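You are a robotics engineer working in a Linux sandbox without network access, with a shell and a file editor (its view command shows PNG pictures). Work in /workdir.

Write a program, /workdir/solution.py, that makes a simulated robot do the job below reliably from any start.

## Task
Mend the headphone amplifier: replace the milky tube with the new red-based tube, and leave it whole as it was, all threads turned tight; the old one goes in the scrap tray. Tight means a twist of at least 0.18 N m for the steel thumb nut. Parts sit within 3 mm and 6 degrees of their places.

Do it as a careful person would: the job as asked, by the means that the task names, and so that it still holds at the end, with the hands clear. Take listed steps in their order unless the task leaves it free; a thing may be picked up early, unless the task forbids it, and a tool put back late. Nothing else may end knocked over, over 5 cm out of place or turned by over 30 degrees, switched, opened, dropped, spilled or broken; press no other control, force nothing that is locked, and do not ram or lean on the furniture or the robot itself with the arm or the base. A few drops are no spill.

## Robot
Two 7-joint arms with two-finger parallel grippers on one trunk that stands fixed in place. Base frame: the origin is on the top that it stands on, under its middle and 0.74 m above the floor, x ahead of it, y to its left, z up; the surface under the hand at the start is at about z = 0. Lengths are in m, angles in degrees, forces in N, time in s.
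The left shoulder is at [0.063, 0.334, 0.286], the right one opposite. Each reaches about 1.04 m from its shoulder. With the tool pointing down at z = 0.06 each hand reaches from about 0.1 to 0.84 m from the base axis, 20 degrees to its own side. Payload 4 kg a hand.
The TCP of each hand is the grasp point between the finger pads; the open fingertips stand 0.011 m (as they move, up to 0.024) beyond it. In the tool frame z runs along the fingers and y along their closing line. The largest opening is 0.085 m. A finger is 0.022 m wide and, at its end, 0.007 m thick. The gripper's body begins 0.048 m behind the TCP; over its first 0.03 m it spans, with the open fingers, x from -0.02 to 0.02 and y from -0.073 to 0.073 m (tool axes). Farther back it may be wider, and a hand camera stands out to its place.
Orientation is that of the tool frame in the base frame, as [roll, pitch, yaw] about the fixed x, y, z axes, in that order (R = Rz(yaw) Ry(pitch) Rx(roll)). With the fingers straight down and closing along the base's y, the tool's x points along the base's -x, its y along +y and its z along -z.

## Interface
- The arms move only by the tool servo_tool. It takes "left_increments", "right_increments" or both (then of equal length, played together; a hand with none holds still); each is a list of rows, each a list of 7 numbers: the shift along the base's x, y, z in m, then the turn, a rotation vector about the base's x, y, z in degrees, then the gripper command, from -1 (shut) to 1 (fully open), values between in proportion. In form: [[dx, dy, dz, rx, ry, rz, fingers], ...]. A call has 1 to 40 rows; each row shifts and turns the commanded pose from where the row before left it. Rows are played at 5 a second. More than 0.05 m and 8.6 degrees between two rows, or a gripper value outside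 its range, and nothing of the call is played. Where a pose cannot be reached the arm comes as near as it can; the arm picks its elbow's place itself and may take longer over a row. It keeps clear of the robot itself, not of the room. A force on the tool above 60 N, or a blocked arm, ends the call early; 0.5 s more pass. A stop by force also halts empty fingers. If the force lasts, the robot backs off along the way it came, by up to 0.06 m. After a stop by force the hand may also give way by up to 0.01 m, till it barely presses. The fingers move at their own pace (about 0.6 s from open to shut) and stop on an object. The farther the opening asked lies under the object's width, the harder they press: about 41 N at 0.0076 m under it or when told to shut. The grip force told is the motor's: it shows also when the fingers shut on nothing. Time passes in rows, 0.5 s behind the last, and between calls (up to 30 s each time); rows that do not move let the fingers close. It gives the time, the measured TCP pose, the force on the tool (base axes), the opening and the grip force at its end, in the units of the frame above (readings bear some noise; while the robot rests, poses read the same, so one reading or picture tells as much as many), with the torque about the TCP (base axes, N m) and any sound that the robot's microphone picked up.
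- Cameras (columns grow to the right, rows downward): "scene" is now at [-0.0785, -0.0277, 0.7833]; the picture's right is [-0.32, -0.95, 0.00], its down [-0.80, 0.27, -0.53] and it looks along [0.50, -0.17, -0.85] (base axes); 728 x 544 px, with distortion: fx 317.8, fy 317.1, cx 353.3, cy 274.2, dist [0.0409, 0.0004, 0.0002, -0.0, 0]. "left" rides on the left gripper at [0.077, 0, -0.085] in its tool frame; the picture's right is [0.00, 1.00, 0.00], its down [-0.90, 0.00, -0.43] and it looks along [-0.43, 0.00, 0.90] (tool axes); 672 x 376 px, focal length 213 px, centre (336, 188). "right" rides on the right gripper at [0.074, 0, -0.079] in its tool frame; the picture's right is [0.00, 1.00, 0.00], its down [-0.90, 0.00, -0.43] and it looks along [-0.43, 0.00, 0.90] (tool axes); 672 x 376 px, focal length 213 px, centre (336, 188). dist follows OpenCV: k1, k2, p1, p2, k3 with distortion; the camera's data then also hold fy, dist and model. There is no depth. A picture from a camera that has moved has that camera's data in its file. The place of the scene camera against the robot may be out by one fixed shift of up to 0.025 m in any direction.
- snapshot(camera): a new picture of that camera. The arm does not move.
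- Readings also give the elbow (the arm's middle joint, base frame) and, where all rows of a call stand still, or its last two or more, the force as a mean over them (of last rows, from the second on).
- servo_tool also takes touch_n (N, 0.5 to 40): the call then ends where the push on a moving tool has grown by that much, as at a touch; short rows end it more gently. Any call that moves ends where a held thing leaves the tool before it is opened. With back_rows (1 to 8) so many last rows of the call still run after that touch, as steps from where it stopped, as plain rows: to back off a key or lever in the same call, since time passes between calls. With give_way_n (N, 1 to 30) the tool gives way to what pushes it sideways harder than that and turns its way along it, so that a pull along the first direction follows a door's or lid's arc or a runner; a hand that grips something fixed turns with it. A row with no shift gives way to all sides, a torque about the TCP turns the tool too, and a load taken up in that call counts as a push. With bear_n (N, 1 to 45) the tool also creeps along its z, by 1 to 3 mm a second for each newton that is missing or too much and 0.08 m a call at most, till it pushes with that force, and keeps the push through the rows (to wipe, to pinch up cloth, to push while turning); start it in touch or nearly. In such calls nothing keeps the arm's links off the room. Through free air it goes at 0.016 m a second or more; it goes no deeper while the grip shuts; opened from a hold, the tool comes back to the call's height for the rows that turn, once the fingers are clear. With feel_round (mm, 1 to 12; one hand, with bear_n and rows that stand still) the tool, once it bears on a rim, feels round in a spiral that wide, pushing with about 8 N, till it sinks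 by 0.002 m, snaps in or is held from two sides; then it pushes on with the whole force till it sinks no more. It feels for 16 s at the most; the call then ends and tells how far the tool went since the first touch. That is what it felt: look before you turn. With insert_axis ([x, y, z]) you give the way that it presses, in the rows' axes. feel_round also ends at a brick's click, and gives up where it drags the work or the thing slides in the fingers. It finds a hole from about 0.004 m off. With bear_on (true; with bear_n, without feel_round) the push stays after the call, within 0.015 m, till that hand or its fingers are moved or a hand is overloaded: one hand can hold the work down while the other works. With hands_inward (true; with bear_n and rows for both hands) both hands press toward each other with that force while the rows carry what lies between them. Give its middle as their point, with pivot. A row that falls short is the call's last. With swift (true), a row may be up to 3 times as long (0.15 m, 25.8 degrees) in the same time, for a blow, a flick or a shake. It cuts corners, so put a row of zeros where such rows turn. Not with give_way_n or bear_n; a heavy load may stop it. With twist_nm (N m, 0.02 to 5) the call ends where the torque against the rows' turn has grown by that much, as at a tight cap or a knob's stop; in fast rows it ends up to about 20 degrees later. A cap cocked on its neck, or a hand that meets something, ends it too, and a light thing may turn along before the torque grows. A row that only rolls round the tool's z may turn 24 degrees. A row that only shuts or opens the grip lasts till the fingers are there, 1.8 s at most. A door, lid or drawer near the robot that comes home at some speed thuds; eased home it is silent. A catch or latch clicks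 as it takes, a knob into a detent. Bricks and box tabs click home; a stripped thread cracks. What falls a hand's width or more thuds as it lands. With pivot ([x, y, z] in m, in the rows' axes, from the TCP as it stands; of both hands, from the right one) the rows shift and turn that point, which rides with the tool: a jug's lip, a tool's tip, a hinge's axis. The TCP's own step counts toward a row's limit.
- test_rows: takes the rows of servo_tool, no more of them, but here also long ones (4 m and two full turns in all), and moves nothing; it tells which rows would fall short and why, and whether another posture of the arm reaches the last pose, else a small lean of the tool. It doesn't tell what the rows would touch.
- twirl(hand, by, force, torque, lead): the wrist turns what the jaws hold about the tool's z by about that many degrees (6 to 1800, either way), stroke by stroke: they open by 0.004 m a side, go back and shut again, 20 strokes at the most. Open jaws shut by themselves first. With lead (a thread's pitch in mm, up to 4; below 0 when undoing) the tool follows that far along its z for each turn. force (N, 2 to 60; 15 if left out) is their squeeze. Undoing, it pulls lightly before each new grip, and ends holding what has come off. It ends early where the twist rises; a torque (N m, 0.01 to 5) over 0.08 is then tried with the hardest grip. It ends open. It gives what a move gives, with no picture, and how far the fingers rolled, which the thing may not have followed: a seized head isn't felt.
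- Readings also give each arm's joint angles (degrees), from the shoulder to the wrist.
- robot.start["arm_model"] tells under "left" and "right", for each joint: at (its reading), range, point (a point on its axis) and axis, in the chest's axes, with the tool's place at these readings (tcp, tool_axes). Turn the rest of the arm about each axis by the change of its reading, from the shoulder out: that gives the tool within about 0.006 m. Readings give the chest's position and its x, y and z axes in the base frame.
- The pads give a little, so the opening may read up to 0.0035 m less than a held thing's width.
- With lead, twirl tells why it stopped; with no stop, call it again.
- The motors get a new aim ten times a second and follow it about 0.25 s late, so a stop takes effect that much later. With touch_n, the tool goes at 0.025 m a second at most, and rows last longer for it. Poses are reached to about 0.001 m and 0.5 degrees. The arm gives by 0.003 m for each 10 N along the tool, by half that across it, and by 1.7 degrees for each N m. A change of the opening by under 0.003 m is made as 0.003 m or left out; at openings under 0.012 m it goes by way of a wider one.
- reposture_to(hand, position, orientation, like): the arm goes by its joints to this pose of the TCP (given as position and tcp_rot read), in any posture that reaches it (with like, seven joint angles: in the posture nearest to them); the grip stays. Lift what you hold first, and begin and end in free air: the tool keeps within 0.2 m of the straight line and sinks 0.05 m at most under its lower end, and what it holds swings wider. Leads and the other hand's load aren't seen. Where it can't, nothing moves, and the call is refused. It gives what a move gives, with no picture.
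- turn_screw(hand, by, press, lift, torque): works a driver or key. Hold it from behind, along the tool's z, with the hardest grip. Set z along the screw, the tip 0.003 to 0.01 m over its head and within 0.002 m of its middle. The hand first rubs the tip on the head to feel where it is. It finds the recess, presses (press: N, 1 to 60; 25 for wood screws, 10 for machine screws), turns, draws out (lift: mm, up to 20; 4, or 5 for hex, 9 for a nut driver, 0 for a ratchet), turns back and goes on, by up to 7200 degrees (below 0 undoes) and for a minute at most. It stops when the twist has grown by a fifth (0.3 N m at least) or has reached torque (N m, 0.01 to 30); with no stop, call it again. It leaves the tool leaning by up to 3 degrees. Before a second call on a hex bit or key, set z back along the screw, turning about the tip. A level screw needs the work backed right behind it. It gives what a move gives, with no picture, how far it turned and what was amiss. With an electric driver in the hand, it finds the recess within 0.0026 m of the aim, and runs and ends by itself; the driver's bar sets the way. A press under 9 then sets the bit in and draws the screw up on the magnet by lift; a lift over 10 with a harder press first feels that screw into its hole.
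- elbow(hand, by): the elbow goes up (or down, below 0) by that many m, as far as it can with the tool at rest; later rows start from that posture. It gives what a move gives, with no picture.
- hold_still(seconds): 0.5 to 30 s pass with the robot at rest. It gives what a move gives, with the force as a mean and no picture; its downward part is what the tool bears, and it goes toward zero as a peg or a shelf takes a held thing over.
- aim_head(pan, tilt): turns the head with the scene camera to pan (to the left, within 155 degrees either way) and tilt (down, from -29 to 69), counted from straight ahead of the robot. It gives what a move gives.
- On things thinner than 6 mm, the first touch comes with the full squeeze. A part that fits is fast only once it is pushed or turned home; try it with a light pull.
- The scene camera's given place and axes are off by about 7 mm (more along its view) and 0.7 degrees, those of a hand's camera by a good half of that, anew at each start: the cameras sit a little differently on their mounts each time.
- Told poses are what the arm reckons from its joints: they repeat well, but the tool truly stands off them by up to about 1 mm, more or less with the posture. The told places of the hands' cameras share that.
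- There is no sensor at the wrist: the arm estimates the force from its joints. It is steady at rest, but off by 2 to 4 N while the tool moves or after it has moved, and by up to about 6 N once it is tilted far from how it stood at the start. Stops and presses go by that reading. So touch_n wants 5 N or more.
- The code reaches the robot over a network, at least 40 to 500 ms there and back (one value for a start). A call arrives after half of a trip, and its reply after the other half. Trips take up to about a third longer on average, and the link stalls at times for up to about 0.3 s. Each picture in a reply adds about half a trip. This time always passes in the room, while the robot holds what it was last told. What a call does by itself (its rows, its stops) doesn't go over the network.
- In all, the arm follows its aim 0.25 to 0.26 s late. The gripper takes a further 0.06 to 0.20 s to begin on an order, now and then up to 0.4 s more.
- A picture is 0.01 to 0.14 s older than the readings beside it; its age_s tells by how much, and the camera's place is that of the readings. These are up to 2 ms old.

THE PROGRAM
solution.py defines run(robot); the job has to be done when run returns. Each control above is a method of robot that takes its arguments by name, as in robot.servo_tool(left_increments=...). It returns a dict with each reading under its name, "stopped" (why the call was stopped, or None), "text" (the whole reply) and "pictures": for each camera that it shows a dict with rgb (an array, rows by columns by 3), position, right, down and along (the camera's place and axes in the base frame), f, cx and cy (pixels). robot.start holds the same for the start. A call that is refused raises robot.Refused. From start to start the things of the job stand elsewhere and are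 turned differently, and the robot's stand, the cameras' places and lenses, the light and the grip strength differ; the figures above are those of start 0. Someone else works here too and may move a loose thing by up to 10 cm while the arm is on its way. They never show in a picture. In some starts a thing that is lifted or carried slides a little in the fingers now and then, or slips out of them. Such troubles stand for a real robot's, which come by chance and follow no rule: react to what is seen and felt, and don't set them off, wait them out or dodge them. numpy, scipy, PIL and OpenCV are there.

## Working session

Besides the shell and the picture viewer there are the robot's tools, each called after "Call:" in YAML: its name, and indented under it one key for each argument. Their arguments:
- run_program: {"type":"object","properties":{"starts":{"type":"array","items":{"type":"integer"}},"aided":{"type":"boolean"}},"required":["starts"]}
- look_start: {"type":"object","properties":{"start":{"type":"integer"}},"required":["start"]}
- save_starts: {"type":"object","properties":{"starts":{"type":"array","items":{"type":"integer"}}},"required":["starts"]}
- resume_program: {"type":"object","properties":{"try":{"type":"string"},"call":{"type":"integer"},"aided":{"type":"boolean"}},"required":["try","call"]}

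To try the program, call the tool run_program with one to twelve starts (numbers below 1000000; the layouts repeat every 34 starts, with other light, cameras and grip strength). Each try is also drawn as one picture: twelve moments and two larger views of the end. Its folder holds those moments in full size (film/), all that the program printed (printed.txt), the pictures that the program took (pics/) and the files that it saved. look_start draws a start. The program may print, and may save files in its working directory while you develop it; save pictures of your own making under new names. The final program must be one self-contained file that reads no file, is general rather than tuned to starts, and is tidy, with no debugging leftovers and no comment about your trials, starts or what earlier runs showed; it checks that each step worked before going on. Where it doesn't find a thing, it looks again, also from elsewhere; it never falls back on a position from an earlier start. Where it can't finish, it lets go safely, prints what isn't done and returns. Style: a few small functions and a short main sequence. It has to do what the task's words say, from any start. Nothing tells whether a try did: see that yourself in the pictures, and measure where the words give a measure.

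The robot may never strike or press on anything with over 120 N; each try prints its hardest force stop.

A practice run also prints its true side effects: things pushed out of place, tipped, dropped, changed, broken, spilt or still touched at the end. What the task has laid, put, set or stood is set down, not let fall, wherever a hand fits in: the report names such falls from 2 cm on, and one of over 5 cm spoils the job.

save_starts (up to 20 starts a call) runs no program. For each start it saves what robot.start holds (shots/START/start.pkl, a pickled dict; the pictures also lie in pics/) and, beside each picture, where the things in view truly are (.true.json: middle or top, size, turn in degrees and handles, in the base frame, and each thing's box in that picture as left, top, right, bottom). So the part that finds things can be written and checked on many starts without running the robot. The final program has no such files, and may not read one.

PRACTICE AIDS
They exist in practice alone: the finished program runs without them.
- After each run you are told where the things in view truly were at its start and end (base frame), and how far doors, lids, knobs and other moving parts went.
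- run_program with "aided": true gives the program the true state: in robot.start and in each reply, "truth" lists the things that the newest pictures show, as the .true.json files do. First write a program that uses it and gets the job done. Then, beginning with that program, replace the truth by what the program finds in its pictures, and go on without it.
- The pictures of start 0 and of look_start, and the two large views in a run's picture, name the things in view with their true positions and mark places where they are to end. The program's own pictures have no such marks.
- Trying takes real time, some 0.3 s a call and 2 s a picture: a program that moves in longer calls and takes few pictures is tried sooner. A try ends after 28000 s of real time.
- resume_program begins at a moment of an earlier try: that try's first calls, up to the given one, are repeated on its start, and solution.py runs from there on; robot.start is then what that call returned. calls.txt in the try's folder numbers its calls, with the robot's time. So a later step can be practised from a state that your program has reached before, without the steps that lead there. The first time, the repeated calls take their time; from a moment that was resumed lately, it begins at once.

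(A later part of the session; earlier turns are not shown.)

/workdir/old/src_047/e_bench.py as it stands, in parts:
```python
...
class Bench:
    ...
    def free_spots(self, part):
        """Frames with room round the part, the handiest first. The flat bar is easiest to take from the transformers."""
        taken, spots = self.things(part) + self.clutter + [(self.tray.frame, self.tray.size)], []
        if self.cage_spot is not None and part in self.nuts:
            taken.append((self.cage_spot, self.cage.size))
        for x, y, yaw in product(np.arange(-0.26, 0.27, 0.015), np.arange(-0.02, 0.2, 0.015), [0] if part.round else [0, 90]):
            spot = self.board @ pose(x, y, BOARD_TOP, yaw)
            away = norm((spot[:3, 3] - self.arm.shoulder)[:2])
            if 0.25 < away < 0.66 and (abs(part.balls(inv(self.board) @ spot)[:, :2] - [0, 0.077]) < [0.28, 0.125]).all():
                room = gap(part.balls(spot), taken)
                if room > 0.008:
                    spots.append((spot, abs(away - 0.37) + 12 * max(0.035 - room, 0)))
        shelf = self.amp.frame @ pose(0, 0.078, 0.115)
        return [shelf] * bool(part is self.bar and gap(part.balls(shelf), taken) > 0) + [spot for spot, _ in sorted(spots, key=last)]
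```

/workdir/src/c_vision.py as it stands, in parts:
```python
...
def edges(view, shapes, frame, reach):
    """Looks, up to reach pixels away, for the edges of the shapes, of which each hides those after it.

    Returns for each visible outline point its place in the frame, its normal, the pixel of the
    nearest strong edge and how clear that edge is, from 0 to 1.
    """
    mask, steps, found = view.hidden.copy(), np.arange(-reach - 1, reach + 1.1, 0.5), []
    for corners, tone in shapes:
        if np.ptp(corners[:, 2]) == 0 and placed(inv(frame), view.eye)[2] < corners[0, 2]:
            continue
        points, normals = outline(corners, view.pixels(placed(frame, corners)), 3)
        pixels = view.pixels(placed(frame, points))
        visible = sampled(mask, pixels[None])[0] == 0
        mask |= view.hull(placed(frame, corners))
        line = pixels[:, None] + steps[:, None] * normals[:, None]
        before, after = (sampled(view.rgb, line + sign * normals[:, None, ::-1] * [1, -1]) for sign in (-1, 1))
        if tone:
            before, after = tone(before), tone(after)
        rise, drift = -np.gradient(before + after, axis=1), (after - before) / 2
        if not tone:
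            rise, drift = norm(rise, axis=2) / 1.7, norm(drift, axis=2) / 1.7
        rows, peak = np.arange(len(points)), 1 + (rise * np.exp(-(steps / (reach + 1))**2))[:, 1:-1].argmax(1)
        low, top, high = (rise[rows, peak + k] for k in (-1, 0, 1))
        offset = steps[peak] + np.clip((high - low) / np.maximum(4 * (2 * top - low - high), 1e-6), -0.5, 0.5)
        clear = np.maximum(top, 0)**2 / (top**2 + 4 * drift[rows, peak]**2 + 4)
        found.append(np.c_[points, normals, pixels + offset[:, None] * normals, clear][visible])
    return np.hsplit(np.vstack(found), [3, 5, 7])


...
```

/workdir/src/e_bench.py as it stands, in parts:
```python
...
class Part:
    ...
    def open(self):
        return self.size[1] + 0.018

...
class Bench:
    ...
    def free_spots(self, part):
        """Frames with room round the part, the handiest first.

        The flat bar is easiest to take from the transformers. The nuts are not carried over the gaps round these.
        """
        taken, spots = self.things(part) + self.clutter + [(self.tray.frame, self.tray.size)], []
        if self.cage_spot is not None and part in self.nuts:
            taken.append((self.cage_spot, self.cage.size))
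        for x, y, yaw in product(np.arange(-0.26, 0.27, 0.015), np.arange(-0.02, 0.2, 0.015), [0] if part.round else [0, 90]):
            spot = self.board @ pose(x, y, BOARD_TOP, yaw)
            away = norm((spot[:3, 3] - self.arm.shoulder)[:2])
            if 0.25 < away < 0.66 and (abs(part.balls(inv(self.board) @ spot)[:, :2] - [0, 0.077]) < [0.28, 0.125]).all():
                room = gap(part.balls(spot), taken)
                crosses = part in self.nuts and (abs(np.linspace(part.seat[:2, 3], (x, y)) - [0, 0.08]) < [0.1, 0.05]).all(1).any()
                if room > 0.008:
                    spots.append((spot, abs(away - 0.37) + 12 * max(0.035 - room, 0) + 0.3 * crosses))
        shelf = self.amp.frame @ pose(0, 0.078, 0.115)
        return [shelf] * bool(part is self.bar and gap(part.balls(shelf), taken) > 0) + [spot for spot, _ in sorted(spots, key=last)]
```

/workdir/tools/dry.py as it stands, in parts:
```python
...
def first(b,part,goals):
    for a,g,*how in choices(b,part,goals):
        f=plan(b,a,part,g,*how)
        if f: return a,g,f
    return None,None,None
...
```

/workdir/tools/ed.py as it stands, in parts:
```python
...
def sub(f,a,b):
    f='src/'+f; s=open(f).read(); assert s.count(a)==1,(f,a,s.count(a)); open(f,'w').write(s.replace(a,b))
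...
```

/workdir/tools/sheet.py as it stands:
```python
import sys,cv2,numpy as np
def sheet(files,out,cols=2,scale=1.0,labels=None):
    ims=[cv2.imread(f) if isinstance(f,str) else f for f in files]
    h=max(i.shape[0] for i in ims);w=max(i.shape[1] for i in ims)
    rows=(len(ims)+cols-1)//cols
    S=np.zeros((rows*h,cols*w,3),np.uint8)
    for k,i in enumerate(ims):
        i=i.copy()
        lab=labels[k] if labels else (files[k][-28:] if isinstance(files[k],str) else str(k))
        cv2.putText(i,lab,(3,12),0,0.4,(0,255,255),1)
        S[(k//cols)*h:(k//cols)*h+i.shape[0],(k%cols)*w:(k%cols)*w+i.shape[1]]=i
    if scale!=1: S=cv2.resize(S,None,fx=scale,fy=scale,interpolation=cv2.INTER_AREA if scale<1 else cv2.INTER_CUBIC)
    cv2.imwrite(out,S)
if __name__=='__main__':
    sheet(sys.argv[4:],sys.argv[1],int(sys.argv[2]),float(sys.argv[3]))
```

```bash
cd /workdir && cat old/src_047/g_handling.py; cat src/x_debug.py; cat tools/build.sh tools/sum.sh
```

```text
# ---------------------------------------------------------------- where things go

def on_the_mat(bench, part):
    """Upright frames on free spots from which the working arm can take the part again."""
    for spot in bench.free_spots(part):
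        frames = [spot @ turn for turn in part.turns]
        if any(bench.arm.strain(tcp, hover(tcp)) < 0.9 and bench.fits(bench.arm, tcp, part.open + 0.004, part)
               for tcp in frames @ downward(z=part.grip)):
            yield frames


def in_its_seat(bench, part):
    return [bench.amp.frame @ part.seat], [bench.amp.frame @ part.seat @ turn for turn in part.turns]


def in_the_tray(bench, part):
    """Frames in which the tube leans far over, with its pins on the tray's floor."""
    for tilt, yaw in product((90, 75, 60, 52, 45, 35), (0, 30, -30, 60, -60, 90)):
        yield [bench.tray.frame @ pose(z=0.018, yaw=yaw + half) @ pose(x=-0.022, pitch=tilt) @ pose(z=-0.009) @ turn
               for half in (0, 180) for turn in part.turns[:4]]


def laid_on_the_mat(bench, part):
    """Lying frames from which the working arm can stand the tube up with ease."""
    hold = crosswise(0.046, 0, 50, 0, 0, 0.02)
    for spot in bench.free_spots(Part("room", [], (0.08, 0.08, 0.03))):
        frames = [pose(*spot[:2, 3], BOARD_TOP + 0.014, yaw, 90) @ pose(z=-0.0355) for yaw in range(0, 360, 15)]
        yield [frame for frame in frames if bench.arm.strain(frame @ hold, hover(frame @ hold)) < 0.75
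               and bench.fits(bench.arm, frame @ hold, part.open + 0.01, part)]


def hover(tcp):
    return raised(tcp, np.clip(0.22 - tcp[2, 3], 0.04, 0.09))


def crosswise(along, spin, lean, skew, yaw, back=0.0175):
    """A hold across a lying tube: so far from its foot, spun about its axis, leaning to its tip and turned about the vertical."""
    return pose(z=along, roll=skew) @ pose(yaw=spin, pitch=-lean) @ downward(z=back, yaw=yaw)


def first_that_fit(bench, arm, part, families):
    for family in families:
        yield from islice((hold for hold in family
                           if all(bench.fits(arm, part.frame @ hold, opening, part) for opening in (part.open, part.size[1]))), 1)


def plain_holds(bench, arm, part):
    """Poses of the TCP, in the part's frame, from which the arm can set it down upright."""
    if part.upright:
        families = [[turn @ downward(z=part.grip + more) for more in (0, 0.001)] for turn in part.turns]
    else:
        families = [[crosswise(along, spin, lean, 0, yaw, back) for back in np.arange(0.014, 0.0201, 0.001)]
                    for along, spin, lean, yaw in product((0.046, 0.02), (0, 10, -10, 20, -20), (50, 58, 42), (0, 180))]
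    return first_that_fit(bench, arm, part, families)


def cramped_holds(bench, arm, part):
    """Holds on a standing part that are higher up, off its middle or leaning."""
    shifts = dict.fromkeys(np.array([0, 1, -1, 2, -2]) * (part.size[0] - part.size[1]) / 5)
    heights = np.arange(part.grip - 0.022, part.size[2] - min(0.012, part.size[2] / 2 - 0.001), 0.002)
    return first_that_fit(bench, arm, part, ([turn @ pose(x, 0, z, pitch=lean) @ downward(z=0.022) for z in heights]
                                             for lean, x, turn in product((0, -15, 15, -30, -45), shifts, part.turns)))


def roomy_holds(bench, arm, part):
    """Holds on a lying tube that leave the hand room, as square and as near its middle as can be.

    Taken askew, it turns into line between the fingers.
    """
    def room(hold):
        return min(bench.room(arm, part.frame @ hold, part.open, solids), 0.1 * (0.98 - arm.strain(hover(part.frame @ hold))), 0.004)

    def cost(values, yaw):
        return abs(values[0] - 0.04) / 10 + abs(values[3]) / 8000 - 2 * room(crosswise(*values, yaw))

    solids = bench.solids(part)
    for along, lean, yaw in product(((0.034, 0.053), (0.02, 0.034)), ((40, 100), (100, 140)), (0, 180)):
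        best = differential_evolution(cost, [along, (-32, 32), lean, (-20, 20)], (yaw,), maxiter=30, popsize=10, polish=False)
        if room(hold := crosswise(*best.x, yaw)) > 0.001:
            yield hold


def plan(bench, arm, part, goals, most=0.98, holds=plain_holds):
    """A goal to which the arm can bring the part with at most this strain, and the hold for that; None if there is none.

    The goals come in groups, the best group first. Within a group, little strain and level fingers count.
    """
    start = arm.tcp if arm is bench.busy else bench.ready(arm)
    if arm.load:
        ways = [(arm.hold, [start])]
    else:
        arm.opening = part.open
        ways = ((hold, bench.route(arm, start, part.frame @ hold)) for hold in holds(bench, arm, part)
                if arm.strain(part.frame @ hold, hover(part.frame @ hold)) < most)
    ways, refused = list(islice(filter(last, ways), 12)), 0
    for group in goals(bench, part) if ways else []:
        options = [(max(arm.strain(goal @ hold, hover(goal @ hold), there[-1]), 0.4),
                    abs(there[-1][2, 1]) + abs((goal @ hold)[2, 1]), goal, hold, there)
                   for goal in group for hold, there in ways if there and bench.fits(arm, goal @ hold, part.open, part)]
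        for strain, _, goal, hold, there in sorted(options, key=lambda option: option[0] + option[1]):
            back = (there and strain < most and refused < 30 and bench.route(arm, hover(goal @ hold), bench.ready(arm))
                    and bench.route(arm, there[-1], goal @ hold, part, hold))
            if back:
                bench.use(arm)
                if arm.can_follow(there + back):
                    return goal, hold
                refused += 1
                if not arm.can_follow(there):
                    there.clear()
    return None


def choices(bench, part, goals):
    """Arms, goals, strains and holds to try, the best first. A part that lies, or is hard to get at, goes by way of the mat."""
    arms = bench.arm, bench.helper
    if part.upright:
        ways = (goals, plain_holds), (on_the_mat, plain_holds), (on_the_mat, cramped_holds)
        return [(arm, aim, most, holds) for (aim, holds), arm, most in product(ways, arms, (0.85, 0.97))
                if arm is bench.arm or aim is not in_its_seat]
    ways = (on_the_mat, 0.85, plain_holds), (laid_on_the_mat, 0.97, roomy_holds), (on_the_mat, 0.97, plain_holds)
    return [(arm, *way) for way, arm in product(ways, arms)]


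# ---------------------------------------------------------------- taking and setting down

PECKS = [pose(x / 1000, y / 1000) for x, y in ((0, 0), (0, 0), (1.5, 0), (-1.5, 0), (0, 1.5), (0, -1.5), (3, 0), (-3, 0),
                                              (1.5, 1.5), (-1.5, 1.5), (-1.5, -1.5), (1.5, -1.5), (0, 3), (0, -3))]


def take(bench, arm, part, hold):
    """Comes down on the part with open fingers, looking on the way, and grips it.

    The camera sees a lying tube too slantwise to do more than confirm its place.
    """
    arm.opening, planned = part.open, part.frame
    bench.travel(arm, hover(part.frame @ hold))
    for _ in range(1 + part.upright):
        seen = locate(bench, arm, part)
        shift, turn = step_between(planned, part.frame)
        if not seen or norm(shift) > (0.008 if part.upright else 0.018) or norm(turn) > 15:
            raise Trouble(f"the {part.name} is not where it was")
        if not part.upright:
            part.frame = planned
        arm.settle(raised(part.frame @ hold, 0.04))
    if arm.move(part.frame @ hold, 0.005, touch_n=8):
        raise Trouble(f"the fingers met something on their way to the {part.name}")
    arm.settle(part.frame @ hold)
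    if not -0.0045 < arm.grip(part.shut) - part.size[1] < (0.0045 if part.upright else 0.011):
        arm.grip(part.open)
        raise Trouble(f"the fingers missed the {part.name}")
    arm.load, arm.hold = part, inv(part.frame) @ arm.tcp


def let_go(bench, arm, frame):
    """Leaves the load at this frame and lifts the hand clear of it."""
    part, arm.load = arm.load, None
    bench.update(part, frame)
    arm.grip(part.open)
    arm.move(hover(arm.tcp), 0.02)


def check_hold(arm, view, hold, sag=0.002, in_front=()):
    """Corrects the hold by what the picture shows of the load, which may have slid down in the fingers."""
    def fitted(view, slide):
        return fit([view], part.shapes, raised(arm.tcp @ inv(hold), -slide), (0.002, 0.002, sag, 0, 0, 0 if part.round else 1))

    part = arm.load
    slides = np.arange(0, min(part.size[2], 0.027), 0.005) if sag else [0]
    slide = max(slides, key=lambda slide: fitted(view, slide)[2] - 0.12 * (slide > 0))
    frame, _, support = fitted(view.without(*in_front), slide)
    if support > SEEN + 0.12 * (slide > 0):
        arm.hold = inv(frame) @ arm.tcp
    part.frame = arm.carried


def set_down(bench, arm, goal):
    """Lowers the load until it touches, and lets go if that is at the right height."""
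    part, hold = arm.load, arm.hold
    bench.travel(arm, hover(goal @ hold))
    for allowed in (0.006, 0.012):
        touched = arm.move(raised(goal @ hold, -0.012), 0.004, touch_n=6)
        if arm.height(goal) > allowed:
            check_hold(arm, arm.look(), hold)
        if touched and arm.height(goal) < allowed:
            return let_go(bench, arm, raised(arm.carried, -arm.height(goal)))
    bench.clutter.append((goal, part.size))
    raise Trouble(f"the {part.name} does not come to rest where it should")


def line_up(bench, arm, seat, height, hold, radius=0):
    """Looks at the load and at the amplifier, and brings the load to this height over a frame in the amplifier's."""
    view = arm.look()
    check_hold(arm, view, hold, in_front=[placed(bench.amp.frame, tube) for tube in OUTPUT_TUBES if arm.carried[2, 3] < 0.125])
    frame, support = standing(bench, view, bench.amp, radius)
    if support > SEEN:
        bench.update(bench.amp, frame)
    arm.settle(raised(bench.amp.frame @ seat @ arm.hold, height))


def put_in(bench, arm, goal):
    """Lowers the load into its seat, and where it catches tries again a little to the side.

    The tube has to snap in. The other parts are held firmly enough to feel round for the way in.
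    """
    part, seat, hold = arm.load, inv(bench.amp.frame) @ goal, arm.hold
    snaps = part is bench.new
    bench.travel(arm, raised(goal @ hold, 0.195 - goal[2, 3]))
    line_up(bench, arm, seat, 0.175 - goal[2, 3], hold, 0.13)
    if arm.move(raised(bench.amp.frame @ seat @ arm.hold, part.entry + 0.008), 0.004, touch_n=6):
        arm.move(raised(arm.tcp, 0.008))
    for peck in PECKS if snaps else PECKS[:6]:
        line_up(bench, arm, seat @ peck, arm.height(goal), hold)
        arm.move(raised(bench.amp.frame @ seat @ peck @ arm.hold, -0.015), 0.003, touch_n=22 if snaps else 7)
        if not snaps and 0.0045 < arm.height(goal) < part.entry + 0.004:
            arm.play([[0] * 6] * 2, bear_n=9, feel_round=3)
        if "snap" in arm.reply["text"] if snaps else arm.height(goal) < 0.0045:
            part.seated = True
            return let_go(bench, arm, goal)
        arm.move(raised(arm.tcp, max(0.01, part.entry + 0.008 - arm.height(goal))), 0.004)
    raise Trouble(f"the {part.name} does not go into its place")


# ---------------------------------------------------------------- the thumb nuts

PITCH, THREAD, TIGHT = 0.001, 0.0062, 0.18


def over_post(bench, arm, nut, height, yaw):
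    point = raised(bench.amp.frame @ nut.seat, nut.grip + height)[:3, 3]
    return downward(*point, arm.facing(point) + yaw)


def stroke(bench, arm, nut, height, start, end, **options):
    """Grips the nut anew and turns it; start and end are the hand's yaws from the middle of its range."""
    target, arm.load = over_post(bench, arm, nut, height, start), None
    arm.roll(start - wrapped(heading(arm.tcp[:3, 0]) - arm.facing(target[:3, 3])), opening=nut.open)
    arm.settle(target)
    arm.load, arm.hold = nut, downward(z=nut.grip)
    return arm.roll(end - start, (end - start) / 360 * PITCH, nut.shut, **options)


def comes_free(arm):
    """Pulls lightly and tells whether the hand could follow."""
    before = arm.tcp
    arm.move(raised(before, 0.0045 + max(arm.reading("ft_force")[2], 0) / 2000))
    return arm.tcp[2, 3] - before[2, 3] > 0.0025


def unscrew(bench, arm, nut):
    for count in range(24):
        stroke(bench, arm, nut, min(count * PITCH / 2, THREAD), -90, 90)
        if count >= 10 and comes_free(arm):
            return
    raise Trouble(f"the {nut.name} does not come off")


def start_thread(bench, arm, goal):
    """Sets the nut on its post and turns it, until a light pull shows that it has caught."""
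    nut, hold = arm.load, arm.hold
    start = over_post(bench, arm, nut, 0.028, 115)
    seat = inv(bench.amp.frame) @ start @ inv(hold)
    seat[:3, 3] = nut.seat[:3, 3]
    bench.travel(arm, start)
    for peck in PECKS:
        line_up(bench, arm, seat @ peck, 0.016, hold, 0.13)
        arm.move(raised(arm.tcp, -0.02), 0.002, touch_n=6)
        arm.roll(-230, -0.001)
        if not comes_free(arm):
            nut.seated = True
            return let_go(bench, arm, goal)
        arm.move(raised(arm.tcp, 0.008))
        arm.roll(230)
    raise Trouble(f"the {nut.name} does not catch its thread")


def twists(arm):
    """Turns on in small steps with the hardest grip, and returns the torques met on the way, the highest last."""
    torques = []
    for _ in range(8):
        arm.roll(-6, opening=0.0)
        torques.append(arm.reading("ft_torque")[2])
    return sorted(torques)


def tighten(bench, nut):
    """Runs the nut down until, twice in a row, it takes clearly more twist than asked. Tells whether it came to that."""
    arm, free, firm = bench.arm, [], 0
    for count in range(1, 20):
        stiff = stroke(bench, arm, nut, max(THREAD - count * PITCH / 2, 0), 100, -80, twist_nm=0.25)
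        if count <= 2:
            free += twists(arm)
        elif stiff or count > 10:
            firm = firm + 1 if np.mean(twists(arm)[-2:]) - np.mean(free) > TIGHT + 0.03 else 0
        if firm == 2:
            break
    let_go(bench, arm, nut.frame)
    return firm == 2


# ================================================================ development hooks
import time as _time, traceback as _tb, pickle as _pickle, warnings as _w, copy as _copy, os as _os
_w.simplefilter("ignore")
np.set_printoptions(precision=4, suppress=True, linewidth=200)
_LOG = open("log.txt", "w")
_S = {"n": 0, "t": 0, "truth": [], "bench": None, "pic": 0, "looks": [], "steps": [], "step": 0, "depth": 0}
_RESUME = None
_STOP = 99
def log(*a):
    _print(f"[{_S['t']:.0f}]", *a, file=_LOG, flush=True)
_STD = ('time_s', 'left_', 'right_', 'chest', 'head pan', 'left joints', 'right joints', 'truth', 'every row')
def _state(b):
    if b is None: return None
    things = [b.amp] + b.parts
    return dict(board=b.board, cage_spot=b.cage_spot, clutter=list(b.clutter), arm=b.arm and b.arm.side, busy=b.busy and b.busy.side,
                parts={p.name: (p.frame, p.seated) for p in things},
                arms={a.side: dict(mount=a.mount, opening=a.opening, load=a.load and a.load.name, hold=a.hold,
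                                   reply={k: v for k, v in a.reply.items() if k.startswith(("left_", "right_"))}) for a in b.arms})
def _restore(b, s):
    by = {p.name: p for p in [b.amp] + b.parts}; arms = {a.side: a for a in b.arms}
    b.board, b.cage_spot, b.arm, b.busy = s["board"], s["cage_spot"], arms.get(s["arm"]), arms.get(s["busy"])
    b.clutter = s.get("clutter", [])
    for n, (f, seated) in s["parts"].items(): by[n].frame, by[n].seated = f, seated
    for side, d in s["arms"].items():
        a = arms[side]; a.mount, a.opening, a.load, a.hold, a.reply = d["mount"], d["opening"], by.get(d["load"]), d["hold"], d["reply"]
class _Proxy:
    def __init__(s, r): s._r = r; s.start = r.start; s.Refused = r.Refused
    def __getattr__(s, name):
        def call(**k):
            r = getattr(s._r, name)(**k); _S["n"] += 1; _S["t"] = r.get("time_s", _S["t"])
            if name == "snapshot":
                _S["truth"] = r.get("truth", []); _S["pic"] += 1
                _S["looks"].append(dict(camera=k["camera"], t=_S["t"], truth=_S["truth"], state=_state(_S["bench"]), where=[f.name for f in _tb.extract_stack() if f.name not in ("g", "call", "look")][-3:]))
            b = _S["bench"]; arm = b and b.busy
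            if arm and arm.load and arm.hold is not None and f"{arm.side}_position" in r:
                c = placed(pose(*r[f"{arm.side}_position"], *r[f"{arm.side}_tcp_rot"][::-1]) @ inv(arm.hold), np.array([0, 0, arm.load.size[2] / 2]))
                ts = [t for t in r.get("truth", []) if t["name"] == _NAMES[arm.load.name] and "centre" in t]
                if ts:
                    t = min(ts, key=lambda t: norm(t["centre"] - c)); d = (t["centre"] - c) * 1000
                    if norm(d - _S.get("d", 0)) > 3 and _S.get("dn", 0) < 400:
                        _S["d"], _S["dn"] = d, _S.get("dn", 0) + 1; log("   slide", name, arm.load.name, d.round(), "tilt", t["tilt"], "z", round(c[2], 3))
            else: _S["d"] = 0
            extra = [l[:160] for l in r["text"].split("\n") if not l.startswith(_STD) and name != "snapshot" and "asked" not in l]
            if extra and (name, extra[0][:70]) != _S.get("said") and name != "elbow":
                _S["said"] = name, extra[0][:70]
                h = "left" if "left_increments" in k or k.get("hand") == "left" else "right"
                log("   !", name, extra, r.get(h + "_position"), r.get(h + "_ft_force"), r.get(h + "_grip_width"))
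            return r
        return call
_NAMES = {"amplifier": "headphone amplifier", "scrap tray": "scrap tray", "cage": "tube cage", "retainer bar": "retainer bar", "shield": "tube shield",
          "milky tube": "milky tube", "new tube": "red-based tube", "left thumb nut": "steel thumb nut", "right thumb nut": "steel thumb nut"}
def _sh(f): return None if f is None else " ".join(f"{v:.1f}" for v in f[:3, 3] * 1000) + " / " + " ".join(f"{v:.0f}" for v in Rotation.from_matrix(f[:3, :3]).as_euler("xyz", degrees=True))
def _loc(f): return None if f is None else _sh(inv(_S["bench"].board) @ f)
def _err(part, frame):
    c = placed(frame, np.array([0, 0.032, 0.0845] if part.name == "amplifier" else [0, 0, part.size[2] / 2]))
    ts = [t for t in _S["truth"] if t["name"] == _NAMES[part.name] and "centre" in t]
    if not ts: return ""
    t = min(ts, key=lambda t: norm(t["centre"] - c))
    return f"err {((c - t['centre']) * 1000).round(1)}" + ("" if part.round else f" yaw {wrapped(heading(frame[:3, 0]) - t['yaw']):.1f}") + (f" tilt {t['tilt']}" if t["tilt"] else "")
def _wrap(name, before=None, after=None):
    if name not in globals(): return
    f = globals()[name]
    def g(*a, **k):
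        if _RESUME and _S["step"] < _RESUME[0]: return None
        if before: before(*a, **k)
        t = _time.process_time(); r = f(*a, **k)
        if after: after(r, _time.process_time() - t, *a, **k)
        return r
    globals()[name] = g
def _cpu(dt): return f"cpu {dt:.1f}" if dt > 1 else ""
def _fit_after(r, dt, views, shapes, frame, *a, **k):
    b = _S["bench"]
    if len(views) > 1: log("survey", len(views), _sh(r[0]), _sh(r[1]), round(r[2], 2))
_wrap("fit", after=_fit_after)
_wrap("check_hold", after=lambda r, dt, arm, *a, **k: log(f"     #{_S['pic']} held", arm.load.name, "d", _sh(inv(arm.hold)), _err(arm.load, arm.carried), "w", arm.reading("grip_width")))
_wrap("standing", after=lambda r, dt, b, v, part, *a: log(f"     #{_S['pic']} standing", part.name, f"sup {r[1]:.2f}", _loc(r[0]), _err(part, r[0]), _cpu(dt)))
_wrap("refit_tube", after=lambda r, dt, b, v, t, f: r[1] > 0.2 and log(f"     #{_S['pic']} tube", f"{r[1]:.2f}", _loc(r[0]), _err(t, r[0])))
_wrap("plan", after=lambda r, dt, b, arm, part, goals, most=0, holds=plain_holds: log("  plan", arm.side, part.name, goals.__name__, most, holds.__name__[:5], None if r is None else _loc(r[0]) + " hold " + _sh(r[1]), _cpu(dt)))
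_wrap("take", after=lambda r, dt, b, arm, part, hold: log("  took", arm.reading("grip_width"), arm.reading("finger_force"), "q", arm.reading("joint angles").round(), "F", arm.reading("ft_force")))
_wrap("let_go", before=lambda b, arm, frame: log("  let go", arm.load.name, _loc(arm.tcp @ inv(arm.hold)), "F", arm.reading("ft_force"), "w", arm.reading("grip_width")))
_wrap("twists", after=lambda r, dt, arm: log("   twist", f"mean {np.mean(r):.2f} top {np.mean(r[-2:]):.2f}"))
_wrap("comes_free", after=lambda r, dt, arm: log("   free?", r, round(arm.tcp[2, 3], 4), arm.reading("ft_force")))
_move = Arm.move
def _logged_move(arm, target, step=0.04, **k):
    start = arm.tcp; r = _move(arm, target, step, **k)
    if k and arm.load: log("   push", r, "from", _sh(inv(_S["bench"].amp.frame) @ start @ inv(arm.hold)), "to", _sh(inv(_S["bench"].amp.frame) @ arm.tcp @ inv(arm.hold)), "F", arm.reading("ft_force"))
    return r
Arm.move = _logged_move
def _step(name):
    if name not in globals(): return
    f = globals()[name]
    def g(bench, *a, **k):
        if _S["depth"]: return f(bench, *a, **k)
        _S["step"] += 1
        if _S["step"] > _STOP: raise Trouble("practice stop")
        if _RESUME:
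            if _S["step"] < _RESUME[0]: return []
            if _S["step"] == _RESUME[0]: _restore(bench, _pickle.loads(_RESUME[1]))
        _S["steps"].append((_S["step"], _S["t"], _state(bench), _S["n"]))
        log("STEP", _S["step"], name, *[p.name for p in a if isinstance(p, Part)]); _S["depth"] = 1
        try: return f(bench, *a, **k)
        finally: _S["depth"] = 0
    globals()[name] = g
for _n in ("survey", "find_new_tube", "stand_up", "tighten", "find", "transfer", "inspect"): _step(_n)
_print = print
def print(*a):
    log("PRINT", *a)
    if a[0] != "twist" and not a[0].startswith("Done"): _print(*[str(x)[:70] for x in a[a[0].startswith("Trying"):]])
_Bench = Bench
def Bench(robot):
    _S["bench"] = _Bench(robot); return _S["bench"]
_run = run
def run(robot):
    try:
        _run(_Proxy(robot))
    except Exception:
        log(_tb.format_exc()); _print(_tb.format_exc()[-200:])
    _S["steps"].append((99, _S["t"], _state(_S["bench"])))
    _pickle.dump({k: _S[k] for k in ("looks", "steps")}, open("state.pkl", "wb"))
    _print("end", _S["step"], "cpu", round(_time.process_time()))
#!/bin/sh
cd /workdir
if [ "$1" = final ]; then cat src/[a-h]_*.py > solution.py; else cat src/[a-h]_*.py src/x_debug.py > solution.py; fi
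python3 -m pyflakes solution.py 2>/dev/null; python3 -m py_compile solution.py; rm -rf __pycache__; wc -l solution.py
#!/bin/sh
# notable events per try
for d in /workdir/runs/$1_start*; do echo "== $(basename $d)"; grep -h "PRINT\| ! \|slide \|Error\|twist" $d/log.txt | grep -v "heard: pop'\]\|heard: snap'\]\|test_rows" | sed 's/  */ /g; s/PRINT //; s/Trying again://; s/; the commanded pose is now the measured one//; s/twist mean /t/; s/ top /,/' | cut -c1-${2:-130} | awk '/^\[[0-9]*\] t-?0/{printf "%s ",$2; next} {print}' | head -${3:-14}; echo; done
```

```bash
cd /workdir && cp -r src old/src_tumbled && for f in b_parts d_arm e_bench f_finding g_handling; do cp old/src_047/$f.py src/$f.py; done && cat tools/ed.py && python3 - <<'E'
exec(open('tools/ed.py').read())
sub('e_bench.py','''        """Frames with room round the part, the handiest first. The flat bar is easiest to take from the transformers."""
''','''        """Frames with room round the part, the handiest first.

        The flat bar is easiest to take from the transformers. The nuts are not carried over the gaps round these.
        """
''')
sub('e_bench.py','''                if room > 0.008:
                    spots.append((spot, abs(away - 0.37) + 12 * max(0.035 - room, 0)))''','''                crosses = part in self.nuts and (abs(np.linspace(part.seat[:2, 3], (x, y)) - [0, 0.08]) < [0.1, 0.05]).all(1).any()
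                if room > 0.008:
                    spots.append((spot, abs(away - 0.37) + 12 * max(0.035 - room, 0) + 0.3 * crosses))''')
E
diff old/src_tumbled/e_bench.py src/e_bench.py; cat /tmp/t5.py; cat src/y_lab.py; cat tools/looks.py
```

```text
import os; os.chdir('/workdir')
def sub(f,a,b):
    f='src/'+f; s=open(f).read(); assert s.count(a)==1,(f,a,s.count(a)); open(f,'w').write(s.replace(a,b))
def between(f,a,b,new):
    f='src/'+f; s=open(f).read(); assert s.count(a)==1,(f,a,s.count(a)); i=s.index(a); j=s.index(b,i+1) if b else len(s); open(f,'w').write(s[:i]+new+s[j:])
17,18d16
<     fallen: bool = False
<     tumbled: tuple = ()
26,29d23
<     def tilt(self):
<         return 90 * round(np.arccos(np.clip(self.frame[2, 2], -1, 1)) / (np.pi / 2))
< 
<     @property
31c25
<         return self.tilt == 0
---
>         return self.frame[2, 2] > 0.8
80c74
<         self.nuts = [Part(f"{side} thumb nut", NUT, (0.026, 0.026, 0.015), 0.026, pose(x, 0, 0.151), seated=True, tumbled=TUMBLED_NUT)
---
>         self.nuts = [Part(f"{side} thumb nut", NUT, (0.026, 0.026, 0.015), 0.026, pose(x, 0, 0.151), seated=True)
84c78
<         self.shield = Part("shield", SHIELD, (0.038, 0.038, 0.076), 0.073, pose(z=0.059), 0.028, seated=True, tumbled=TUMBLED_SHIELD)
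---
>         self.shield = Part("shield", SHIELD, (0.038, 0.038, 0.076), 0.073, pose(z=0.059), 0.028, seated=True)
exec(open('/workdir/tools/looks.py').read())
import time,re
from multiprocessing import Pool
def cases():
    for s in (0,1,2,3,4,10,11,12):
        run=f'048_start{s}'; Ls=None; lines=open(f'/workdir/runs/{run}/log.txt').read().split('\n'); n=0; seen=set()
        for l in lines:
            m=re.search(r'#(\d+) ',l)
            if m: n=int(m.group(1))
            if 'LAB dropped' in l: drop=l; 
            m=re.search(r'no way to move the (.*)',l)
            if m and drop not in seen:
                seen.add(drop); yield run,n,m.group(1)
def load(c):
    run,n,name=c; S=pickle.load(open(f'/workdir/runs/{run}/state.pkl','rb')); L=S['looks'][min(n,len(S['looks'])-1)]
    b=Bench(_start); _restore(b,L['state']); p=[q for q in b.parts if q.name==name][0]
    for a in b.arms: a.can_follow=lambda c:True
    b.use=lambda arm:None
    return b,p
def one(c):
    b,p=load(c); t=time.time(); out=[]
    for a,g,most,holds in choices(b,p,on_the_mat):
        hs=list(islice(holds(b,a,p),40)); f=plan(b,a,p,g,most,holds) if hs else None
        out.append(f'{a.side[0]}{holds.__name__[0]}{len(hs)}'+('+' if f else ''))
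        if f: break
    return c,p.tilt,show(inv(b.board)@p.frame@pose(z=p.size[2]/2)).round()[:3].tolist(),round(heading((inv(b.board)@p.frame)[:3,2])),' '.join(out),round(time.time()-t)
if __name__=='__main__':
    with Pool(2) as P:
        for r in P.imap(one,list(cases())): print(*r)


# ================================================================ drop experiments
_TRUE = True
_rng = np.random.default_rng()
def _truth_of(bench, part):
    twins = [t.frame[:3, 3] for t in bench.parts if t.shapes is part.shapes and t is not part]
    ts = [t for t in _S["truth"] if t["name"] == _NAMES[part.name] and "centre" in t and all(norm((t["centre"] - w)[:2]) > 0.015 for w in twins)]
    return ts[0] if ts else None
_locate = locate
def locate(bench, arm, part, radius=0.13):
    if not (_TRUE and part.fallen and not part.seated):
        r = _locate(bench, arm, part, radius)
        if part.fallen:
            t = _truth_of(bench, part); log("   LOC", part.name, r, part.tilt, t and t["tilt"], _err(part, part.frame))
        return r
    view = arm.look(); t = _truth_of(bench, part)
    if t is None: return False
    tilt = 90 * round(t["tilt"] / 90); mid = pose(z=part.size[2] / 2)
    if tilt != part.tilt or norm((part.frame @ mid)[:3, 3] - t["centre"]) > 0.008:
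        part.frame = pose(*t["centre"], 0, tilt) @ inv(mid)
    frame, sup = standing(bench, view, part, 0.015 + part.size[2] / 2 * (tilt == 90), tilt, dict(part.tumbled).get(tilt))
    ok = norm((frame @ mid)[:3, 3] - t["centre"]) < 0.005
    if ok: bench.update(part, frame)
    log("   LOC", part.name, ok, tilt, t["tilt"], round(sup, 2))
    return ok
def lab_drop(bench, part, lo, hi):
    arm = bench.arm
    goal, hold = plan(bench, arm, part, on_the_mat)
    take(bench, arm, part, hold)
    arm.move(raised(arm.tcp, 0.025), 0.004)
    seat = bench.amp.frame @ part.seat; way = (goal[:3, 3] - seat[:3, 3]) * [1, 1, 0]; way /= norm(way)
    d = _rng.uniform(lo, hi); p = seat[:3, 3] + way * (d - 0.04)
    bench.travel(arm, downward(*p[:2], 0.195 + part.grip, arm.facing(p)))
    arm.load = None; part.fallen = True; part.frame = pose(*(p + way * 0.04)[:2], 0)
    g = 2 * arm.opening / WIDEST - 1; arm.opening = part.open
    row = [float(x) for x in way * 0.02] + [0, 0, 0]
    arm.reply = bench.robot.servo_tool(**{arm.side + "_increments": [row + [g]] + [row + [2 * part.open / WIDEST - 1]] * 4})
    bench.robot.hold_still(seconds=1)
    for k in range(2):
        with suppress(Trouble):
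            if arrived(bench, part, on_the_mat): break
    t = _truth_of(bench, part)
    log("LAB dropped", part.name, round(d * 1000), "->", t and t["tilt"], t and (placed(inv(bench.board), np.array(t["centre"])) * 1000).round())
    transfer(bench, part, on_the_mat)
    t = _truth_of(bench, part); log("LAB recovered", part.name, t and t["tilt"])
def lab(bench, parts, n, lo, hi):
    parts = list(parts)
    for k in range(n):
        if parts:
            part = parts[k % len(parts)]
            try: lab_drop(bench, part, lo, hi)
            except (Trouble, TypeError) as e:
                log("LAB failed", part.name, e); parts.remove(part)
                with suppress(Trouble): unload(bench)
def mend(bench):
    find_new_tube(bench, survey(bench))
    transfer(bench, bench.new, on_the_mat)
    bench.cage_spot, _ = plan(bench, bench.arm, bench.cage, on_the_mat) or (None, None)
    for part in bench.nuts: transfer(bench, part, on_the_mat)
    lab(bench, bench.nuts, 6, 0.015, 0.06)
    for part in (bench.cage, bench.bar, bench.shield): transfer(bench, part, on_the_mat)
    lab(bench, [bench.shield], 4, 0.06, 0.17)
def print(*a): log("PRINT", *a)
exec(open('/workdir/tools/offline.py').read())
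import warnings; warnings.simplefilter('ignore')
_src=open('/workdir/src/x_debug.py').read()
exec(_src[_src.index('def _restore'):_src.index('class _Proxy')]); exec(_src[_src.index('_NAMES ='):_src.index('def _sh(')])
class Look: pass
_start=R(0)
def looks(run):
    d=f'/workdir/runs/{run}'; S=pickle.load(open(d+'/state.pkl','rb'))
    files=[f for f in sorted(glob.glob(d+'/pics/*.png'),key=lambda f:int(f.split('/')[-1].split('_')[0])) if not f.split('/')[-1].startswith('000_')]
    snaps=[l.split()[0] for l in open(d+'/calls.txt') if 'snapshot' in l]
    byn={int(f.split('/')[-1].split('_')[0]):f for f in files}
    out=[]
    for i,(l,f) in enumerate(zip(S['looks'],files)):
        L=Look(); L.n=i+1; L.run=run; L.f=f; L.__dict__.update(l); out.append(L)
    if len(files)!=len(S['looks']): print('!!',run,len(files),len(S['looks']))
    return out
def setup(L):
    b=Bench(_start); _restore(b,L.state); d=loadpic(L.f)
    if L.camera=='scene': v=View(d); arm=None
    else:
        arm=b.arms[L.camera=='right']; v=View(d,arm.mount)
        for c in fingers(arm.reading('grip_width')): v.hidden|=v.hull(placed(arm.tcp,c))
    v.raw=d['rgb']; return b,arm,v
def tr(L,name,near=None):
    ts=[t for t in L.truth if t['name']==_NAMES.get(name,name) and 'centre' in t]
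    if not ts: return None
    return min(ts,key=lambda t:norm(t['centre']-near)) if near is not None else ts[0]
def label(im,t):
    cv2.putText(im,t,(3,14),0,0.5,(0,255,255),1); return im
def grid(ims,cols,out='/tmp/o.png'):
    ims=list(ims)+[0*ims[0]]*(-len(ims)%cols); cv2.imwrite(out,np.vstack([np.hstack(ims[i:i+cols]) for i in range(0,len(ims),cols)]))
def state(run,step=99):
    S=pickle.load(open(f'/workdir/runs/{run}/state.pkl','rb')); s=[x for x in S['steps'] if x[0]==step][0][2]
    b=Bench(_start); _restore(b,s); return b
def why(b,arm,tcp,opening=0.05,*ign):
    balls=hand_balls(opening); balls[:,:3]=placed(tcp,balls[:,:3]); j=arm.joints(tcp)
    return f"{show(inv(b.board)@tcp).round()} gap {gap(balls,b.solids(*ign))*1000:.1f} low {(balls[:,2]-balls[:,3]).min()*1000:.0f} q {j.round()}"
```

```bash
cd /workdir && cat tools/offline.py | head -40; cat tools/fallen.py; echo ------; cat /tmp/t8.py; echo ------; cat /tmp/t9.py; nproc
```

```text
exec(open('/workdir/tools/lib.py').read())
import pickle
class R:
    def __init__(s,k): s.start=pickle.load(open(f'/workdir/shots/{k}/start.pkl','rb'))
Arm.can_follow=lambda s,c: True
Bench.use=lambda s,a: None
def tube_truth(k):
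    t=truth(k).get('red-based tube')
    return t
def mk(k,noise=0):
    T=truth(k); b=Bench(R(k)); c=T['tube cage']; n=np.random.randn(3)*noise
    b.board=pose(c['centre'][0]+n[0]*0.001,c['centre'][1]+n[1]*0.001,0,c['yaw']+n[2]*0.3); b.update(b.amp,b.board)
    b.tray.frame=b.board@pose(-0.218,-0.008,0.01)
    b.arm=min(b.arms,key=lambda a:abs(norm((b.board[:3,3]-a.shoulder)[:2])-0.44)); return b,T
def draw_map(b,extra=[]):
    im=np.full((420,760,3),255,np.uint8); f=lambda p:(placed(inv(b.board),p)[:,:2]*[1000,-1000]+[380,280]).astype(np.int32)
    for fr,s in b.solids()+extra:
        cv2.polylines(im,[cv2.convexHull(f(placed(fr,block(*s[:2],0,s[2]))))],True,(0,0,0) if s[2]>0.011 else (200,0,0))
    return im
exec(open('/workdir/tools/looks.py').read())
import collections
def samples(runs,name,per=3):
    out=[]
    for run in runs:
        cnt=collections.Counter()
        for L in looks(run):
            if L.camera=='scene' or L.state is None or L.state['board'] is None or 'locate' not in ' '.join(L.where): continue
            if any(a['load'] for a in L.state['arms'].values()): continue
            for t in L.truth:
                if t['name']==name and 'centre' in t:
                    names=[n for n in L.state['parts'] if _NAMES[n]==name and not L.state['parts'][n][1]]
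                    if not names: continue
                    n=min(names,key=lambda n:norm(L.state['parts'][n][0][:2,3]-t['centre'][:2]))
                    if norm(L.state['parts'][n][0][:2,3]-t['centre'][:2])>0.1: continue
                    if any(L.state['parts'][m][1] and norm(L.state['parts'][m][0][:2,3]-t['centre'][:2])<0.01 for m in L.state['parts'] if _NAMES[m]==name): continue
                    a=L.state['arms'][L.camera]['reply']; 
                    if norm(np.array(a[L.camera+'_position'][:2])-t['centre'][:2])>0.16: continue
                    key=(tuple(np.round(t['centre'],2)),t['tilt']//20)
                    pk=(key,tuple(np.round(a[L.camera+'_position'],2)),round(a[L.camera+'_tcp_rot'][2]/20))
                    if cnt[pk] or cnt[key]>=per: continue
                    cnt[key]+=1; cnt[pk]+=1; out.append((L,n,t))
    return out
RUNS=[f'048_start{s}' for s in (0,1,2,3,4,10,11,12)]+['047_start42','047_start45']
def crop(L,t,half=40,size=160):
    b,arm,v=setup(L); p=v.pixels(np.array([t['centre']]))[0]
    im=cv2.getRectSubPix(v.raw[:,:,::-1].copy(),(2*half,2*half),(float(p[0]),float(p[1])))
    return label(cv2.resize(im,(size,size),interpolation=cv2.INTER_CUBIC),f'{L.run[9:]}/{L.n} t{t["tilt"]}')
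------
exec(open('/workdir/tools/fallen.py').read())
from multiprocessing import Pool
thin=lambda r,z:ring(r,z,z+0.0001)
flats=np.array([[-0.0125 if abs(y)<0.005 else -0.009,y,z] for y in (-0.0092,-0.0034,0.0034,0.0092) for z in (0.004,0.015)])
V={'steel thumb nut':{
 'u':(0,NUT),
 'i0':TUMBLED_NUT[1],
 'i1':(180,[(thin(0.0032,0),dark),(thin(0.0126,0.004),bright)]),
 'l0':TUMBLED_NUT[0],
 'l1':(90,[(ring(0.0126,0.004,0.015),bright),(ring(0.006,0,0.004),bright)]),
 'l2':(90,[(flats,bright),(ring(0.0126,0.004,0.015),bright),(ring(0.006,0,0.004),ANY)]),
 },
 'tube shield':{
 'u':(0,SHIELD),
 'i0':TUMBLED_SHIELD[1],
 'i1':(180,[(thin(0.0175,0),dark),(ring(0.019,0,0.076),ANY)]),
 'l0':TUMBLED_SHIELD[0],
 'l1':(90,[(ring(0.019,0,0.076),bright)]),
 'l2':(90,[(block(0.0001,0.016,0,0.076,x=-0.018),bright),(ring(0.019,0,0.076),ANY)]),
 }}
def one(k):
    L,n,t=A[k]; b,arm,v=setup(L); p=[q for q in b.parts if q.name==n][0]; rng=np.random.default_rng(k)
    v=v.without(placed(b.board, ring(0.022, BOARD_TOP, 0.022) + [*GREY_RING, 0]),*(w.box() for w in b.parts if w.shapes is p.shapes and w is not p))
    p.frame=pose(*(np.array(t['centre'][:2])+rng.uniform(-0.03,0.03,2)),0); r={}
    for key,(tilt,shapes) in V[t['name']].items():
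        f,s=standing(b,v,p,0.13,tilt,shapes); r[key]=(float(s),float(norm(placed(f,np.array([0,0,p.size[2]/2]))-t['centre'])*1000))
    return t['name'],t['tilt'],f'{L.run[9:]}/{L.n}',r
A=[x for nm in V for x in samples(RUNS,nm) if min(abs(x[2]['tilt']-q) for q in (0,90,180))<8]
if __name__=='__main__':
    with Pool(2) as P: R=P.map(one,range(len(A)))
    pickle.dump(R,open('/tmp/R.pkl','wb'))
------
import pickle,numpy as np,collections
R=pickle.load(open('/tmp/R.pkl','rb'))
for nm in ('steel thumb nut','tube shield'):
    for T in (0,90,180):
        rs=[r for n,t,_,r in R if n==nm and abs(t-T)<8]; print(nm,T,len(rs))
        for k in rs[0]:
            s=np.array([r[k][0] for r in rs]); e=np.array([r[k][1] for r in rs]); d=s-np.array([r['u'][0] for r in rs])
            print('   ',k,'sup',np.percentile(s,[5,25,50,75,95]).round(2),'near',round((e<3.5).mean(),2),'minus u',np.percentile(d,[5,25,50,75,95]).round(2))
2
```

```bash
cd /workdir && cat tools/lib.py | head -20; sed -i 's/mask, steps, found = view.hidden.copy(), np.arange(-reach - 1, reach + 1.1, 0.5), \[\]/mask, steps, found = view.hidden.copy(), np.arange(-reach - 1, reach + 1.1, 0.5), [np.zeros((0, 8))]/' src/c_vision.py old/src_tumbled/c_vision.py && grep -n "np.zeros((0, 8))" src/c_vision.py old/src_tumbled/c_vision.py
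```

```text
import json,glob,sys,time,re
import numpy as np,cv2
np.set_printoptions(precision=4,suppress=True,linewidth=200)
for _f in sorted(glob.glob('/workdir/src/[a-h]_*.py')): exec(compile(open(_f).read(),_f,'exec'))
sys.path.insert(0,'/workdir/tools')
from sheet import sheet
CAM=np.eye(4); CAM[:3,:3]=Rotation.from_matrix(np.array([[0,1,0],[-0.903,0,-0.43],[-0.43,0,0.903]]).T).as_matrix(); CAM[:3,3]=0.0755,0,-0.082
def loadpic(f):
    d=json.load(open(f[:-4]+'.json')); d['rgb']=cv2.imread(f)[:,:,::-1].copy(); return d
def load(f,mount=np.eye(4),opening=0.085,cam=None):
    d=loadpic(f); v=View(d,mount); v.raw=d['rgb']; v.f=f
    if 'scene' not in f:
        c=CAM.copy()
        if cam is not None: c[:3,3]=cam
        v.tcp=v.told@inv(c)
        for b in fingers(opening): v.hidden|=v.hull(placed(v.tcp,b))
    return v
def draw(v,items,k=2,reach=1.5,crop=None):
    im=cv2.resize(np.ascontiguousarray(v.raw[:,:,::-1]),None,fx=k,fy=k,interpolation=cv2.INTER_CUBIC)
    for shapes,fr in items:
src/c_vision.py:73:    mask, steps, found = view.hidden.copy(), np.arange(-reach - 1, reach + 1.1, 0.5), [np.zeros((0, 8))]
old/src_tumbled/c_vision.py:73:    mask, steps, found = view.hidden.copy(), np.arange(-reach - 1, reach + 1.1, 0.5), [np.zeros((0, 8))]
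```

```bash
cd /workdir && sed -i "s#glob.glob('/workdir/src/\[a-h\]_\*.py')#glob.glob(__import__('os').environ.get('SRC','/workdir/src')+'/[a-h]_*.py')#" tools/lib.py && head -4 tools/lib.py | tail -1 && time SRC=/workdir/old/src_tumbled timeout 560 python3 /tmp/t8.py && python3 /tmp/t9.py
```

```text
for _f in sorted(glob.glob(__import__('os').environ.get('SRC','/workdir/src')+'/[a-h]_*.py')): exec(compile(open(_f).read(),_f,'exec'))
steel thumb nut 0 79
    u sup [0.72 0.81 0.83 0.85 0.86] near 0.97 minus u [0. 0. 0. 0. 0.]
    i0 sup [0.34 0.4  0.5  0.55 0.66] near 0.94 minus u [-0.44 -0.41 -0.34 -0.28 -0.14]
    i1 sup [0.37 0.48 0.59 0.64 0.75] near 0.92 minus u [-0.38 -0.33 -0.23 -0.18 -0.02]
    l0 sup [0.2  0.27 0.32 0.39 0.53] near 0.0 minus u [-0.65 -0.55 -0.5  -0.41 -0.23]
    l1 sup [0.26 0.34 0.39 0.48 0.57] near 0.0 minus u [-0.56 -0.5  -0.44 -0.32 -0.15]
    l2 sup [0.12 0.22 0.28 0.34 0.42] near 0.0 minus u [-0.7  -0.6  -0.54 -0.45 -0.35]
steel thumb nut 90 49
    u sup [0.08 0.16 0.23 0.31 0.48] near 0.0 minus u [0. 0. 0. 0. 0.]
    i0 sup [0.1  0.18 0.22 0.25 0.29] near 0.0 minus u [-0.18 -0.07 -0.03  0.02  0.1 ]
    i1 sup [0.14 0.18 0.22 0.28 0.31] near 0.0 minus u [-0.19 -0.06 -0.01  0.01  0.14]
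    l0 sup [0.18 0.28 0.34 0.45 0.64] near 0.2 minus u [-0.26  0.04  0.16  0.26  0.41]
    l1 sup [0.15 0.24 0.33 0.48 0.55] near 0.57 minus u [-0.24  0.02  0.13  0.21  0.33]
    l2 sup [0.25 0.34 0.42 0.47 0.64] near 0.45 minus u [0.01 0.1  0.16 0.26 0.4 ]
steel thumb nut 180 33
    u sup [0.25 0.57 0.63 0.65 0.83] near 0.88 minus u [0. 0. 0. 0. 0.]
    i0 sup [0.42 0.69 0.75 0.79 0.81] near 0.94 minus u [-0.12  0.03  0.13  0.18  0.28]
    i1 sup [0.43 0.78 0.82 0.84 0.85] near 0.94 minus u [0.   0.11 0.16 0.23 0.31]
    l0 sup [0.18 0.29 0.36 0.4  0.47] near 0.0 minus u [-0.48 -0.36 -0.28 -0.16  0.04]
    l1 sup [0.22 0.32 0.36 0.42 0.48] near 0.0 minus u [-0.5  -0.31 -0.21 -0.12 -0.04]
    l2 sup [0.19 0.27 0.31 0.34 0.42] near 0.0 minus u [-0.52 -0.38 -0.33 -0.2   0.01]
tube shield 0 56
    u sup [0.51 0.6  0.69 0.73 0.8 ] near 0.95 minus u [0. 0. 0. 0. 0.]
    i0 sup [0.48 0.6  0.67 0.73 0.78] near 0.93 minus u [-0.06 -0.03 -0.01  0.02  0.04]
    i1 sup [0.06 0.17 0.21 0.28 0.42] near 0.11 minus u [-0.64 -0.55 -0.47 -0.39 -0.17]
    l0 sup [0.31 0.37 0.42 0.47 0.63] near 0.0 minus u [-0.43 -0.34 -0.26 -0.15  0.03]
    l1 sup [0.16 0.31 0.36 0.47 0.58] near 0.0 minus u [-0.56 -0.43 -0.31 -0.19  0.03]
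    l2 sup [0.13 0.31 0.35 0.43 0.52] near 0.0 minus u [-0.56 -0.42 -0.33 -0.21 -0.08]
tube shield 90 22
    u sup [0.12 0.18 0.23 0.25 0.28] near 0.0 minus u [0. 0. 0. 0. 0.]
    i0 sup [0.12 0.2  0.23 0.25 0.32] near 0.0 minus u [-0.04 -0.01  0.    0.02  0.08]
    i1 sup [0.1  0.18 0.22 0.23 0.31] near 0.0 minus u [-0.14 -0.04 -0.02  0.05  0.1 ]
    l0 sup [0.35 0.44 0.56 0.6  0.75] near 0.23 minus u [0.15 0.26 0.32 0.39 0.49]
    l1 sup [0.39 0.43 0.52 0.62 0.75] near 0.41 minus u [0.19 0.22 0.3  0.42 0.51]
    l2 sup [0.35 0.44 0.53 0.58 0.66] near 0.45 minus u [0.14 0.23 0.33 0.37 0.43]
tube shield 180 3
    u sup [0.48 0.49 0.5  0.55 0.59] near 1.0 minus u [0. 0. 0. 0. 0.]
    i0 sup [0.56 0.56 0.57 0.61 0.64] near 1.0 minus u [0.05 0.05 0.06 0.08 0.09]
    i1 sup [0.52 0.53 0.53 0.59 0.64] near 1.0 minus u [0.04 0.04 0.04 0.05 0.05]
    l0 sup [0.36 0.37 0.39 0.41 0.42] near 0.0 minus u [-0.18 -0.16 -0.14 -0.11 -0.09]
    l1 sup [0.18 0.23 0.28 0.33 0.37] near 0.0 minus u [-0.33 -0.32 -0.32 -0.21 -0.12]
    l2 sup [0.32 0.33 0.35 0.36 0.37] near 0.0 minus u [-0.24 -0.22 -0.19 -0.15 -0.11]
real	5m51.930s
user	11m7.423s
sys	0m13.108s
```

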